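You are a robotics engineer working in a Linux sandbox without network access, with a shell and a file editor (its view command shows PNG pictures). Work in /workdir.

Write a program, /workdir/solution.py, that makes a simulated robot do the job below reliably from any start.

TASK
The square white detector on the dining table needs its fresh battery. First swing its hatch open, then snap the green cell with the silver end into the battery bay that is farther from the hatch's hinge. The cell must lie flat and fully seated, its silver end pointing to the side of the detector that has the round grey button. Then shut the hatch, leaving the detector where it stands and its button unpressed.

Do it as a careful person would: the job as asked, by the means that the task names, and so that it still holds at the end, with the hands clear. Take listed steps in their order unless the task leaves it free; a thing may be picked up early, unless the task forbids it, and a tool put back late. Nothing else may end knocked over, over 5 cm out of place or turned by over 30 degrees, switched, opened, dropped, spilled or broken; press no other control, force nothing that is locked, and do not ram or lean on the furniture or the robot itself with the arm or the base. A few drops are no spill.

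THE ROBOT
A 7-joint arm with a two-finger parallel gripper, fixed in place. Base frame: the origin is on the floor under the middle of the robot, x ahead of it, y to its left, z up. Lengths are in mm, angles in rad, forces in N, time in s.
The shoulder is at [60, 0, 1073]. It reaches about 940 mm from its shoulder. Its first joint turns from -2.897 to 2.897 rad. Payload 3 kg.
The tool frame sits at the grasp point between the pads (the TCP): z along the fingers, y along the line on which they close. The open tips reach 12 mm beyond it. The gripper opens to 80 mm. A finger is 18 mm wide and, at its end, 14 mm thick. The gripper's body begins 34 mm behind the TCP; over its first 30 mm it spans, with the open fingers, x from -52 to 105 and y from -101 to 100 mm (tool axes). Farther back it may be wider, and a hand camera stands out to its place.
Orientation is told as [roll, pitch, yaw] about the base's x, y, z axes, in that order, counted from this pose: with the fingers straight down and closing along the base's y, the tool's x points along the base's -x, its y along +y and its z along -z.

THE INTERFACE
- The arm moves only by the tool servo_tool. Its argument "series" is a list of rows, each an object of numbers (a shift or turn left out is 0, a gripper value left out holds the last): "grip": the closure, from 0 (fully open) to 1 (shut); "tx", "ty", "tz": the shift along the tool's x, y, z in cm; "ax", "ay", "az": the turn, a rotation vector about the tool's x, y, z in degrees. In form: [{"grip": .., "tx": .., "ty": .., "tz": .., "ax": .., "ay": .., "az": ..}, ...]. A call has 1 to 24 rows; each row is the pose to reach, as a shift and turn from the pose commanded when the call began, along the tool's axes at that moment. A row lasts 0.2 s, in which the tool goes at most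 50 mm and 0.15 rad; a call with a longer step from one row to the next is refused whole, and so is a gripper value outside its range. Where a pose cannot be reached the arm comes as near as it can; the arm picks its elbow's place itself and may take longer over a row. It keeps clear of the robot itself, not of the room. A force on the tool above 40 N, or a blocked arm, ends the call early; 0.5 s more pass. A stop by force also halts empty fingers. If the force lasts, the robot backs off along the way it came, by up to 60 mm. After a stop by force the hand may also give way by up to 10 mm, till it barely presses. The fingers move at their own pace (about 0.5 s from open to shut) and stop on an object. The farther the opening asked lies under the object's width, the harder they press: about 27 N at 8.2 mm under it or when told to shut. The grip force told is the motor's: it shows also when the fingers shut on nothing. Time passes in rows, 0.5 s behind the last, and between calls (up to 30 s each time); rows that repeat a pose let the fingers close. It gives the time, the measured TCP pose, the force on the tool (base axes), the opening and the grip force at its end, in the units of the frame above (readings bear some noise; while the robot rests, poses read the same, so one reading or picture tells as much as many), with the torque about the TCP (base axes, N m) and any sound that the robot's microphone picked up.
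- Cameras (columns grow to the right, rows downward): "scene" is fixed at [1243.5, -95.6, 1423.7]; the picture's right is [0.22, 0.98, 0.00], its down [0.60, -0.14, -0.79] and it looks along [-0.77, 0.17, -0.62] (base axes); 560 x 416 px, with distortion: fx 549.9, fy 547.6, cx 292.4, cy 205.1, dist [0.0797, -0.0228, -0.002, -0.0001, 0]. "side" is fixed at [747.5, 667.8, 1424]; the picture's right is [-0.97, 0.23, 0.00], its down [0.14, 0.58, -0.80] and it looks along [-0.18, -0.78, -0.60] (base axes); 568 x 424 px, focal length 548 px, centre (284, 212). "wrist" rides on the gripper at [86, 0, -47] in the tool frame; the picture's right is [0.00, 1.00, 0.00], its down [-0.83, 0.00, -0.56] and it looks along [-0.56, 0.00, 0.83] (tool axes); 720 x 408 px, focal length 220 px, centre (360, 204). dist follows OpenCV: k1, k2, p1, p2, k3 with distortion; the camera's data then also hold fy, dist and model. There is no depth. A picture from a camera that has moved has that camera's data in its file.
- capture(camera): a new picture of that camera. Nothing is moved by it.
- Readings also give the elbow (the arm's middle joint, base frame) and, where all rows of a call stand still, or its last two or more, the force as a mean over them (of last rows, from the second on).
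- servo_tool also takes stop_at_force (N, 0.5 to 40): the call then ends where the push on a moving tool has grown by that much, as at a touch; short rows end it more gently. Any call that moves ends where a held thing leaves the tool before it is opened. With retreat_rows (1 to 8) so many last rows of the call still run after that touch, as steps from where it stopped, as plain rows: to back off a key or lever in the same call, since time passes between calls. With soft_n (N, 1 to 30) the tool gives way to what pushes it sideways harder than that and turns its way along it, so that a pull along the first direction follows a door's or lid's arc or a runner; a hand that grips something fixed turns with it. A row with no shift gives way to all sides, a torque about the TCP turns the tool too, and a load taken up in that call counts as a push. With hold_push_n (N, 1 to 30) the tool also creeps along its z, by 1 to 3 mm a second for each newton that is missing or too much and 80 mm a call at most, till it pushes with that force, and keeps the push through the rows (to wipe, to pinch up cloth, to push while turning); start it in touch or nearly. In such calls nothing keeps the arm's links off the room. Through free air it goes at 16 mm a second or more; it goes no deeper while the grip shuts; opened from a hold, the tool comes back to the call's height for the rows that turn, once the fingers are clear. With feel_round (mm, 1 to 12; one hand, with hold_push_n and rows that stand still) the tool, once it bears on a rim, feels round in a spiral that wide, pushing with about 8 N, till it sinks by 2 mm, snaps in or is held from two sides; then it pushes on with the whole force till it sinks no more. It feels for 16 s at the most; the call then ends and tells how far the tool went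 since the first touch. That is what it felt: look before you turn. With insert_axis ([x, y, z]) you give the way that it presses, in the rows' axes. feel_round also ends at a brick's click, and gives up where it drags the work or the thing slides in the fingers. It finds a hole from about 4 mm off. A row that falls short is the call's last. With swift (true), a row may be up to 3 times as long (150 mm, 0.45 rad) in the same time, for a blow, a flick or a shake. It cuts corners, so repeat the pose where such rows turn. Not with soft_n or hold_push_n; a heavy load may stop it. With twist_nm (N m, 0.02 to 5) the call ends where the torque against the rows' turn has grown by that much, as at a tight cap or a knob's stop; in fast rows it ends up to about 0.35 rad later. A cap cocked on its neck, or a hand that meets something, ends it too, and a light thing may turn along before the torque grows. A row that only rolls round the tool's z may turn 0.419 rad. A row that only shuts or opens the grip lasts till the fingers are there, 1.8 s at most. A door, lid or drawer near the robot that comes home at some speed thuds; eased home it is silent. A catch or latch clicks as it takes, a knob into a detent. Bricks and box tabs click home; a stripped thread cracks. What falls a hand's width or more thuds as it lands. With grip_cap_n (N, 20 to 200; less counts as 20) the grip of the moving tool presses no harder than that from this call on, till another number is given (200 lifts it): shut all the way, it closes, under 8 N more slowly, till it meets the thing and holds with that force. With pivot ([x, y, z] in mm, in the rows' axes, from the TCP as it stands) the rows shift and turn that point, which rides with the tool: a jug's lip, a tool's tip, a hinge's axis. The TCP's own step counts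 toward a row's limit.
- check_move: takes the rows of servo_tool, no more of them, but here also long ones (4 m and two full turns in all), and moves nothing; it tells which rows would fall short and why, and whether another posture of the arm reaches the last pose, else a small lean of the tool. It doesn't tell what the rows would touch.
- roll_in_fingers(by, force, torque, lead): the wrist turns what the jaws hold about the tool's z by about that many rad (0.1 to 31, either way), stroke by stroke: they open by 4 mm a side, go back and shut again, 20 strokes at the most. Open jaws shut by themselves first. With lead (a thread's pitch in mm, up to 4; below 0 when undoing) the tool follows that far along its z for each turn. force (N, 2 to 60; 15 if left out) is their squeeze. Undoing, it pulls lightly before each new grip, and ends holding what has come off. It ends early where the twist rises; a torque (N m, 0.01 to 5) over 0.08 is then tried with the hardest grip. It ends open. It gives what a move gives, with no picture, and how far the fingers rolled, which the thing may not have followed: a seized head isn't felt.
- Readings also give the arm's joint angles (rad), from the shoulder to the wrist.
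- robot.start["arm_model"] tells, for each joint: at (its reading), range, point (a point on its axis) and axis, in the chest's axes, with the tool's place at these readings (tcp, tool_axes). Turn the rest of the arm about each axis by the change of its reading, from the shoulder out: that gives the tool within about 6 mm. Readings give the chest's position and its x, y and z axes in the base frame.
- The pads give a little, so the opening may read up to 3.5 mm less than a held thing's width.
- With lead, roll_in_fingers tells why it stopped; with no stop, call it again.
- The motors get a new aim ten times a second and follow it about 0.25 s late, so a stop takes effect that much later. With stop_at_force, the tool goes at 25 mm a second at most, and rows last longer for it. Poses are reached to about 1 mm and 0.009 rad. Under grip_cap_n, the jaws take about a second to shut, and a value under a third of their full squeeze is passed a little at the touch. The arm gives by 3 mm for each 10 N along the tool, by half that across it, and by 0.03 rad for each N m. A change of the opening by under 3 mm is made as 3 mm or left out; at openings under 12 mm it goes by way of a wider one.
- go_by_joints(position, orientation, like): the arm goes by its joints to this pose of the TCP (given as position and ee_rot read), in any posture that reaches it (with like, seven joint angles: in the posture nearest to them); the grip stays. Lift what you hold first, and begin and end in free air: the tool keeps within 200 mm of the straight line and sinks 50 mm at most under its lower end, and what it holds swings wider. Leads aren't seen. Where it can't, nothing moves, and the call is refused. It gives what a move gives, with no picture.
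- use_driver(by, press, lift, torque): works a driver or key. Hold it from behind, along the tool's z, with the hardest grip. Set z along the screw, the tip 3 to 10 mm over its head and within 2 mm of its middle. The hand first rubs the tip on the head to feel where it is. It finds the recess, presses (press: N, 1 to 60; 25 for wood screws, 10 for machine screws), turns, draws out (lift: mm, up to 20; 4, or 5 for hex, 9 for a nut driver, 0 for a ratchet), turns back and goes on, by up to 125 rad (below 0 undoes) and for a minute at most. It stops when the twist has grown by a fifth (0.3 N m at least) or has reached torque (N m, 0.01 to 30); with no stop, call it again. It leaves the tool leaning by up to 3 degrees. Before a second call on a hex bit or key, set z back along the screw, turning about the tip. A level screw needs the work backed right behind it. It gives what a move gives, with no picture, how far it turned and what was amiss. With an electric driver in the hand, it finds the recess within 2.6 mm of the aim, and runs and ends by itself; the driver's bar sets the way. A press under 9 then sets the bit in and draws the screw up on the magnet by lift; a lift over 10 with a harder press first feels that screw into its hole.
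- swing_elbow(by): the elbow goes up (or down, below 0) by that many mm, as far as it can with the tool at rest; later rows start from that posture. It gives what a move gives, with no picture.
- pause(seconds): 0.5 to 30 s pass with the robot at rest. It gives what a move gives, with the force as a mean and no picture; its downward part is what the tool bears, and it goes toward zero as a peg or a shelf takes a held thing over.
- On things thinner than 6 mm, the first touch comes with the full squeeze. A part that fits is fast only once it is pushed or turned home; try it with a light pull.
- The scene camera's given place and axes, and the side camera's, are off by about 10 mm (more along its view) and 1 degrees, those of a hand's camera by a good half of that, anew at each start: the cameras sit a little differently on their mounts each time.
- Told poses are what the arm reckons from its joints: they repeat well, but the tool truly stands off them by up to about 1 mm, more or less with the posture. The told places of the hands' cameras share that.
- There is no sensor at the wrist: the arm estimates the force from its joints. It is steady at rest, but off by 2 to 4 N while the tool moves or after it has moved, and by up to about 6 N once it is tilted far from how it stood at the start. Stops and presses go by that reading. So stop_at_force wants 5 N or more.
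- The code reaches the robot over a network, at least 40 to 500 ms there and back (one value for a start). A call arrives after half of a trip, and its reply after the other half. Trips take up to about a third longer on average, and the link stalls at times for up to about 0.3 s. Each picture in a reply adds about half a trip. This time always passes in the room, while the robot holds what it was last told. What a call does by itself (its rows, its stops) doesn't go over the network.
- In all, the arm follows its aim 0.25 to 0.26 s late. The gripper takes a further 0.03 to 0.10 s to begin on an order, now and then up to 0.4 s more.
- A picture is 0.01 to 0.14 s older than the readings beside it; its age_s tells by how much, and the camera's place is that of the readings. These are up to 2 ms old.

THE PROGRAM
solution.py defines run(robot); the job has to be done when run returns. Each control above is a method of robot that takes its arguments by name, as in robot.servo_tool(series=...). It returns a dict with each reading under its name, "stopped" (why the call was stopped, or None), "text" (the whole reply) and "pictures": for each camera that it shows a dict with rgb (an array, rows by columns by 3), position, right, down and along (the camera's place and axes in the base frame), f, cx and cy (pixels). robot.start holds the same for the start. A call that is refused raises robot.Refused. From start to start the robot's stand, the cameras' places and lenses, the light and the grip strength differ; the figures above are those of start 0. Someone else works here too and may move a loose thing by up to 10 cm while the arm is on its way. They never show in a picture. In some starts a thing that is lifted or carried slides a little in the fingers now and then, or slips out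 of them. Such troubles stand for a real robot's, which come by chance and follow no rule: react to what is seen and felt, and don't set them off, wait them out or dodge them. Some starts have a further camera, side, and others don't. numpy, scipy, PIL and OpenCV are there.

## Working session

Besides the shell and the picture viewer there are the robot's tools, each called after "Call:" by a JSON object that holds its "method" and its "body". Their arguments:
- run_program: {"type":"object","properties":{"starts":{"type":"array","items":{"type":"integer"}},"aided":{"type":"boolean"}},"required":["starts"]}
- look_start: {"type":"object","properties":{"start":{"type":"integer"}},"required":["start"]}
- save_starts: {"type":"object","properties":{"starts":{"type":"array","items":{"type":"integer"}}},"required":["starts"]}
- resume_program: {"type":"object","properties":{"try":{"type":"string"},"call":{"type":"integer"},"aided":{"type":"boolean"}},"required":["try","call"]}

Start 0 reads:
time: 0.0
position: [390.7, -207.1, 1098.4]
ee_rot: [0.002, 0.002, 0.0]
wrist_force: [0.0, 0.0, 0.0]
ft_torque: [0.0, 0.0, 0.0]
opening: 80.0
gripper_force: 0.0
joint angles: [-0.454, -0.508, -0.094, 2.505, -0.051, 1.147, -0.517]
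elbow: [-16.9, 28.9, 1389.0]
chest position: [-0.1, -0.1, 1073.1]
chest axes: [[1.0, 0.0, 0.0], [0.0, 1.0, 0.0], [0.0, 0.0, 1.0]]
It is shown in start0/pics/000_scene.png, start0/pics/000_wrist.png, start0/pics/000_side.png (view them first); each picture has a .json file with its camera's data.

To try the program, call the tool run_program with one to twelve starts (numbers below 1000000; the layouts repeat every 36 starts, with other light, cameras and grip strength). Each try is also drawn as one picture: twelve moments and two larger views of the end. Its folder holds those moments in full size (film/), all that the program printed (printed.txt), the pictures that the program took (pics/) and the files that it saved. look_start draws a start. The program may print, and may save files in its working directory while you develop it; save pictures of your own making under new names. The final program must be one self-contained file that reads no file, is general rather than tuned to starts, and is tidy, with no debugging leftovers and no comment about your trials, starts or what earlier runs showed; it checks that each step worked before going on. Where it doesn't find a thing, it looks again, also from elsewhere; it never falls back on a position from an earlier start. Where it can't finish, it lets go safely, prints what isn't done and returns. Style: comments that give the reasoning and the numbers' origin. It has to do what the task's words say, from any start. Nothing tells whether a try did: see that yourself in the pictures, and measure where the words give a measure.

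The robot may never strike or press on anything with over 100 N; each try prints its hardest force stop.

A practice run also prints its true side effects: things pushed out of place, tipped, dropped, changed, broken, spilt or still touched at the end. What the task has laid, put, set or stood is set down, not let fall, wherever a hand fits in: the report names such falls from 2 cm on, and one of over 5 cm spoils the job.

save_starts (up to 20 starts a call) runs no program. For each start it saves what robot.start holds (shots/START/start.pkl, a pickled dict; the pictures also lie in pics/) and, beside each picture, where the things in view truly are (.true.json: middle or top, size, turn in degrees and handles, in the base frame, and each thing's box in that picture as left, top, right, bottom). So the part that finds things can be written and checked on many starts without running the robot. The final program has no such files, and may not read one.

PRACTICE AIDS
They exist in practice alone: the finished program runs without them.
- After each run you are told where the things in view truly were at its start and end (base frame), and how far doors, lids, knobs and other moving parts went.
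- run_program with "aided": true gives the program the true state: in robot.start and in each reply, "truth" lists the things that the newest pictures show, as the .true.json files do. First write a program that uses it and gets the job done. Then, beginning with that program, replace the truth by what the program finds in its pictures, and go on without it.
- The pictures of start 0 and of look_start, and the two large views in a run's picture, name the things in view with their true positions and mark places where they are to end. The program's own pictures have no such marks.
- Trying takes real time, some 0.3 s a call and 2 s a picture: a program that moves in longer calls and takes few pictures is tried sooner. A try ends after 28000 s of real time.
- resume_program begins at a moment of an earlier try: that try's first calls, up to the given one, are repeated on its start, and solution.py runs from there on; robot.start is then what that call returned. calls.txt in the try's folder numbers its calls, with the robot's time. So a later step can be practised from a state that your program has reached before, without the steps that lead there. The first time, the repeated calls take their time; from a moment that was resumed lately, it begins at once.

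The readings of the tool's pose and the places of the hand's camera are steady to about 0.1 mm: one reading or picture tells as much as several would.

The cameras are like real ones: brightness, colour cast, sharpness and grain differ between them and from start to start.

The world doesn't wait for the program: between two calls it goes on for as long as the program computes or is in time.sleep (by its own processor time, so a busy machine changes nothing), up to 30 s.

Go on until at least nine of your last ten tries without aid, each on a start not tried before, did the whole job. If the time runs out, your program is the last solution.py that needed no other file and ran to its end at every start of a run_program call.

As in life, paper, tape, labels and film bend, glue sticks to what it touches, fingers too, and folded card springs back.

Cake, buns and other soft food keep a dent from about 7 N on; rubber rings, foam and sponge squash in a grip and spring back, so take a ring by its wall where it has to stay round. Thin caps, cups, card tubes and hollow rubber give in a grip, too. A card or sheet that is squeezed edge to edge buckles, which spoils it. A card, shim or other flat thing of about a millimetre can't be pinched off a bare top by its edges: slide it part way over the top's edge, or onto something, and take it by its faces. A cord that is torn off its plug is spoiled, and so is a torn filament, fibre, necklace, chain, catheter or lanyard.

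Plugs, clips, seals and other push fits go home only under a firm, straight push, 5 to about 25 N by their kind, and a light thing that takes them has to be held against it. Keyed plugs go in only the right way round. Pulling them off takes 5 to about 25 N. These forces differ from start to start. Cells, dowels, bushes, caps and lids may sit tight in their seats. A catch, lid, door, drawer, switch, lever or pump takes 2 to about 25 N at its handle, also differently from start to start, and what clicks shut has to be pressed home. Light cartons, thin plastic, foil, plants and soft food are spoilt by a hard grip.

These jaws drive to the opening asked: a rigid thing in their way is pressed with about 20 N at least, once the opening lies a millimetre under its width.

```bash
cd /workdir; ls -laR . | head -50; cat start0/pics/*.json; nproc; python3 -V; pip list 2>/dev/null | head -50
```

```text
.:
total 16
drwxr-xr-x  4 agent agent 4096 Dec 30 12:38 .
drwxr-xr-x 22 root  root  4096 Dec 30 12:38 ..
drwxr-xr-x  2 agent agent 4096 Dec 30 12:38 pics
drwxr-xr-x  3 agent agent 4096 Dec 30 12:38 start0

./pics:
total 8
drwxr-xr-x 2 agent agent 4096 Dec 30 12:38 .
drwxr-xr-x 4 agent agent 4096 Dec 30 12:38 ..

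./start0:
total 12
drwxr-xr-x 3 agent agent 4096 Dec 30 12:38 .
drwxr-xr-x 4 agent agent 4096 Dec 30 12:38 ..
drwxr-xr-x 2 agent agent 4096 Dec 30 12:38 pics

./start0/pics:
total 1236
drwxr-xr-x 2 agent agent   4096 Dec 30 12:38 .
drwxr-xr-x 3 agent agent   4096 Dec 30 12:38 ..
-rw-r--r-- 1 agent agent    275 Jan  1  1970 000_scene.json
-rw-r--r-- 1 agent agent 367891 Jan  1  1970 000_scene.png
-rw-r--r-- 1 agent agent    196 Jan  1  1970 000_side.json
-rw-r--r-- 1 agent agent 424863 Jan  1  1970 000_side.png
-rw-r--r-- 1 agent agent    194 Jan  1  1970 000_wrist.json
-rw-r--r-- 1 agent agent 448216 Jan  1  1970 000_wrist.png
{"position": [1243.5, -95.6, 1423.7], "right": [0.2209, 0.9753, 0.0], "down": [0.6039, -0.1368, -0.7852], "along": [-0.7658, 0.1734, -0.6192], "f": 549.9, "cx": 292.4, "cy": 205.1, "fy": 547.6, "dist": [0.0797, -0.0228, -0.002, -0.0001, 0], "model": "radial", "age_s": 0.078}{"position": [747.5, 667.8, 1424.0], "right": [-0.9732, 0.2299, 0.0], "down": [0.1373, 0.5812, -0.8021], "along": [-0.1844, -0.7806, -0.5972], "f": 548.1, "cx": 284.0, "cy": 212.0, "age_s": 0.068}{"position": [305.6, -207.1, 1146.1], "right": [-0.0013, 1.0, 0.0009], "down": [0.8279, 0.0006, 0.5609], "along": [0.5609, 0.0015, -0.8279], "f": 220.1, "cx": 360.0, "cy": 204.0, "age_s": 0.034}2
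Python 3.13.15
```

View /workdir/start0/pics/000_scene.png

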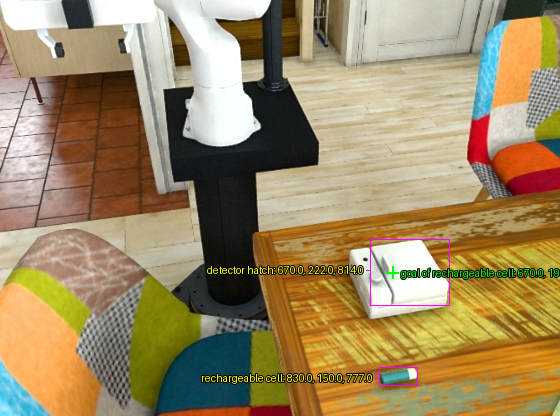

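View /workdir/start0/pics/000_wrist.png

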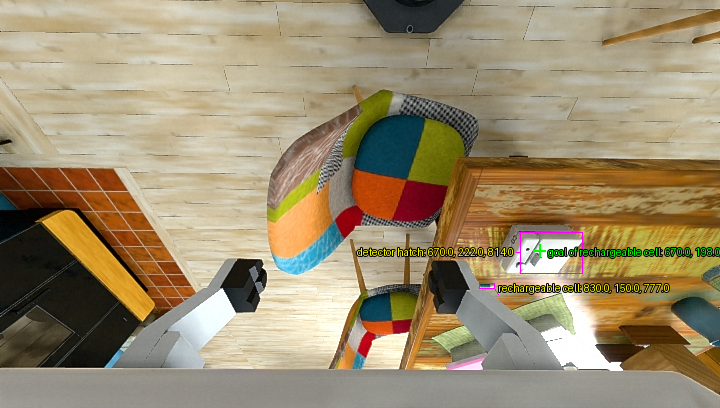

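View /workdir/start0/pics/000_side.png

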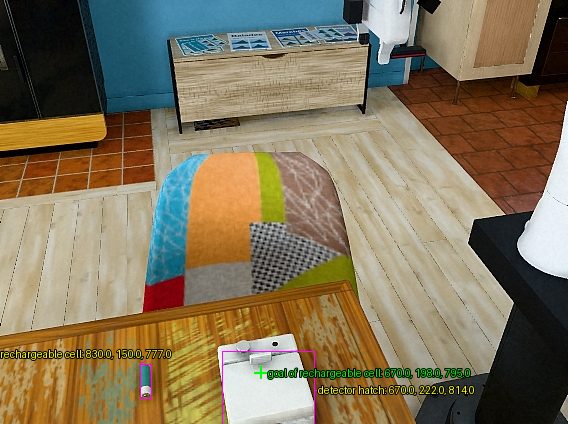

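Call:
{"method": "save_starts", "body": {"starts": [0,1,2,3,4,5,6,7,8,9,10,11,12,13,14,15,16,17,18,19]}}

```text
shots/0: start.pkl, pics/000_scene.true.json, pics/000_wrist.true.json, pics/000_side.true.json
shots/1: start.pkl, pics/000_scene.true.json, pics/000_wrist.true.json, pics/000_side.true.json
shots/2: start.pkl, pics/000_scene.true.json, pics/000_wrist.true.json, pics/000_side.true.json
shots/3: start.pkl, pics/000_scene.true.json, pics/000_wrist.true.json, pics/000_side.true.json
shots/4: start.pkl, pics/000_scene.true.json, pics/000_wrist.true.json, pics/000_side.true.json
shots/5: start.pkl, pics/000_scene.true.json, pics/000_wrist.true.json, pics/000_side.true.json
shots/6: start.pkl, pics/000_scene.true.json, pics/000_wrist.true.json, pics/000_side.true.json
shots/7: start.pkl, pics/000_scene.true.json, pics/000_wrist.true.json, pics/000_side.true.json
shots/8: start.pkl, pics/000_scene.true.json, pics/000_wrist.true.json, pics/000_side.true.json
shots/9: start.pkl, pics/000_scene.true.json, pics/000_wrist.true.json, pics/000_side.true.json
shots/10: start.pkl, pics/000_scene.true.json, pics/000_wrist.true.json, pics/000_side.true.json
shots/11: start.pkl, pics/000_scene.true.json, pics/000_wrist.true.json, pics/000_side.true.json
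shots/12: start.pkl, pics/000_scene.true.json, pics/000_wrist.true.json, pics/000_side.true.json
shots/13: start.pkl, pics/000_scene.true.json, pics/000_wrist.true.json, pics/000_side.true.json
shots/14: start.pkl, pics/000_scene.true.json, pics/000_wrist.true.json, pics/000_side.true.json
shots/15: start.pkl, pics/000_scene.true.json, pics/000_wrist.true.json, pics/000_side.true.json
shots/16: start.pkl, pics/000_scene.true.json, pics/000_wrist.true.json, pics/000_side.true.json
shots/17: start.pkl, pics/000_scene.true.json, pics/000_wrist.true.json, pics/000_side.true.json
shots/18: start.pkl, pics/000_scene.true.json, pics/000_wrist.true.json, pics/000_side.true.json
shots/19: start.pkl, pics/000_scene.true.json, pics/000_wrist.true.json, pics/000_side.true.json
```

```bash
cd /workdir; ls shots shots/0 shots/0/pics; cat shots/0/pics/*.true.json; python3 -c "
import pickle
s=pickle.load(open('shots/0/start.pkl','rb'))
for k,v in s.items():
    if k!='pictures': print(k,':',v)
for k,v in s['pictures'].items(): print(k,{a:(b if a!='rgb' else b.shape) for a,b in v.items()})
"; python3 -c "import cv2,scipy,numpy;print(cv2.__version__,scipy.__version__,numpy.__version__)"
```

```text
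shots:
0
1
10
11
12
13
14
15
16
17
18
19
2
3
4
5
6
7
8
9

shots/0:
pics
start.pkl

shots/0/pics:
000_scene.json
000_scene.png
000_scene.true.json
000_side.json
000_side.png
000_side.true.json
000_wrist.json
000_wrist.png
000_wrist.true.json
{"time_s": 0.0, "things": [{"name": "detector hatch", "centre": [670.0, 222.0, 814.0], "handles": [[670.0, 187.0, 830.0]], "moves": "turns", "axis": [-1.0, 0.0, 0.0], "pivot": [670.0, 270.0, 797.0], "now": -0.0, "shut_open": [0.0, 110.0], "box": [370, 239, 449, 305]}, {"name": "rechargeable cell", "centre": [830.0, 150.0, 777.0], "size": [50.0, 13.0, 13.0], "yaw": 90.0, "tilt": 0, "foot_top_z": [770.0, 783.0], "box": [379, 367, 417, 385]}, {"name": "detector front bay", "top": [670.0, 198.0, 795.0], "size": [52.0, 17.0], "yaw": 0.0}]}{"time_s": 0.0, "things": [{"name": "detector hatch", "centre": [670.0, 222.0, 814.0], "handles": [[670.0, 187.0, 830.0]], "moves": "turns", "axis": [-1.0, 0.0, 0.0], "pivot": [670.0, 270.0, 797.0], "now": -0.0, "shut_open": [0.0, 110.0], "box": [222, 351, 314, 424]}, {"name": "rechargeable cell", "centre": [830.0, 150.0, 777.0], "size": [50.0, 13.0, 13.0], "yaw": 90.0, "tilt": 0, "foot_top_z": [770.0, 783.0], "box": [140, 364, 151, 398]}, {"name": "detector front bay", "top": [670.0, 198.0, 795.0], "size": [52.0, 17.0], "yaw": 0.0}]}{"time_s": 0.0, "things": [{"name": "detector hatch", "centre": [670.0, 222.0, 814.0], "handles": [[670.0, 187.0, 830.0]], "moves": "turns", "axis": [-1.0, 0.0, 0.0], "pivot": [670.0, 270.0, 797.0], "now": -0.0, "shut_open": [0.0, 110.0], "box": [520, 232, 582, 273]}, {"name": "rechargeable cell", "centre": [830.0, 150.0, 777.0], "size": [50.0, 13.0, 13.0], "yaw": 90.0, "tilt": 0, "foot_top_z": [770.0, 783.0], "box": [479, 283, 494, 288]}, {"name": "detector front bay", "top":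 [670.0, 198.0, 795.0], "size": [52.0, 17.0], "yaw": 0.0}]}stopped : None
text : time: 0.0
position: [390.7, -207.1, 1098.4]
ee_rot: [0.002, 0.002, 0.0]
wrist_force: [0.0, 0.0, 0.0]
ft_torque: [0.0, 0.0, 0.0]
opening: 80.0
gripper_force: 0.0
joint angles: [-0.454, -0.508, -0.094, 2.505, -0.051, 1.147, -0.517]
elbow: [-16.9, 28.9, 1389.0]
chest position: [-0.1, -0.1, 1073.1]
chest axes: [[1.0, 0.0, 0.0], [0.0, 1.0, 0.0], [0.0, 0.0, 1.0]]
time : 0.0
position : [390.7, -207.1, 1098.4]
ee_rot : [0.002, 0.002, 0.0]
wrist_force : [0.0, 0.0, 0.0]
ft_torque : [0.0, 0.0, 0.0]
opening : 80.0
gripper_force : 0.0
joint angles : [-0.454, -0.508, -0.094, 2.505, -0.051, 1.147, -0.517]
elbow : [-16.9, 28.9, 1389.0]
chest position : [-0.1, -0.1, 1073.1]
chest axes : [[1.0, 0.0, 0.0], [0.0, 1.0, 0.0], [0.0, 0.0, 1.0]]
arm_model : {'at': [-0.45413, -0.50859, -0.09425, 2.50367, -0.05027, 1.14686, -0.51609], 'range': [[-2.86234, 2.86234], [-1.72788, 1.72788], [-2.86234, 2.86234], [0.10472, 3.03687], [-2.86234, 2.86234], [-0.57596, 3.12414], [-3.64774, 2.07694]], 'point': [[60.0, 0.0, 0.0], [60.0, 0.0, 0.0], [-78.3, 67.5, 276.0], [-17.2, 29.1, 316.0], [314.6, -163.8, 232.4], [314.6, -163.8, 232.4], [391.0, -207.1, 125.3]], 'axis': [[0.0, 0.0, 1.0], [0.4387, 0.8986, 0.0], [-0.4375, 0.2136, 0.8735], [0.5106, 0.8586, 0.0458], [0.7923, -0.4491, -0.4131], [0.4931, 0.8699, 0.0001], [-0.0015, 0.001, -1.0]], 'slides': [False, False, False, False, False, False, False], 'tcp': [390.8, -207.0, 25.3], 'tool_axes': [[-1.0, -0.0003, 0.0015], [-0.0003, 1.0, 0.001], [-0.0015, 0.001, -1.0]]}
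scene {'position': array([1243.5,  -95.6, 1423.7]), 'right': array([0.2209, 0.9753, 0.    ]), 'down': array([ 0.6039, -0.1368, -0.7852]), 'along': array([-0.7658,  0.1734, -0.6192]), 'f': 549.9, 'cx': 292.4, 'cy': 205.1, 'fy': 547.6, 'dist': array([ 0.0797, -0.0228, -0.002 , -0.0001,  0.    ]), 'model': 'radial', 'age_s': 0.078, 'rgb': (416, 560, 3)}
wrist {'position': array([ 305.6, -207.1, 1146.1]), 'right': array([-1.3e-03,  1.0e+00,  9.0e-04]), 'down': array([8.279e-01, 6.000e-04, 5.609e-01]), 'along': array([ 0.5609,  0.0015, -0.8279]), 'f': 220.1, 'cx': 360.0, 'cy': 204.0, 'age_s': 0.034, 'rgb': (408, 720, 3)}
side {'position': array([ 747.5,  667.8, 1424. ]), 'right': array([-0.9732,  0.2299,  0.    ]), 'down': array([ 0.1373,  0.5812, -0.8021]), 'along': array([-0.1844, -0.7806, -0.5972]), 'f': 548.1, 'cx': 284.0, 'cy': 212.0, 'age_s': 0.068, 'rgb': (424, 568, 3)}
4.12.0 1.16.1 2.3.5
```

Call:
{"method": "save_starts", "body": {"starts": [20,21,22,23,24,25,26,27,28,29,30,31,32,33,34,35]}}

```text
shots/20: start.pkl, pics/000_scene.true.json, pics/000_wrist.true.json, pics/000_side.true.json
shots/21: start.pkl, pics/000_scene.true.json, pics/000_wrist.true.json, pics/000_side.true.json
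shots/22: start.pkl, pics/000_scene.true.json, pics/000_wrist.true.json, pics/000_side.true.json
shots/23: start.pkl, pics/000_scene.true.json, pics/000_wrist.true.json, pics/000_side.true.json
shots/24: start.pkl, pics/000_scene.true.json, pics/000_wrist.true.json, pics/000_side.true.json
shots/25: start.pkl, pics/000_scene.true.json, pics/000_wrist.true.json, pics/000_side.true.json
shots/26: start.pkl, pics/000_scene.true.json, pics/000_wrist.true.json, pics/000_side.true.json
shots/27: start.pkl, pics/000_scene.true.json, pics/000_wrist.true.json, pics/000_side.true.json
shots/28: start.pkl, pics/000_scene.true.json, pics/000_wrist.true.json, pics/000_side.true.json
shots/29: start.pkl, pics/000_scene.true.json, pics/000_wrist.true.json, pics/000_side.true.json
shots/30: start.pkl, pics/000_scene.true.json, pics/000_wrist.true.json, pics/000_side.true.json
shots/31: start.pkl, pics/000_scene.true.json, pics/000_wrist.true.json, pics/000_side.true.json
shots/32: start.pkl, pics/000_scene.true.json, pics/000_wrist.true.json, pics/000_side.true.json
shots/33: start.pkl, pics/000_scene.true.json, pics/000_wrist.true.json, pics/000_side.true.json
shots/34: start.pkl, pics/000_scene.true.json, pics/000_wrist.true.json, pics/000_side.true.json
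shots/35: start.pkl, pics/000_scene.true.json, pics/000_wrist.true.json, pics/000_side.true.json
```

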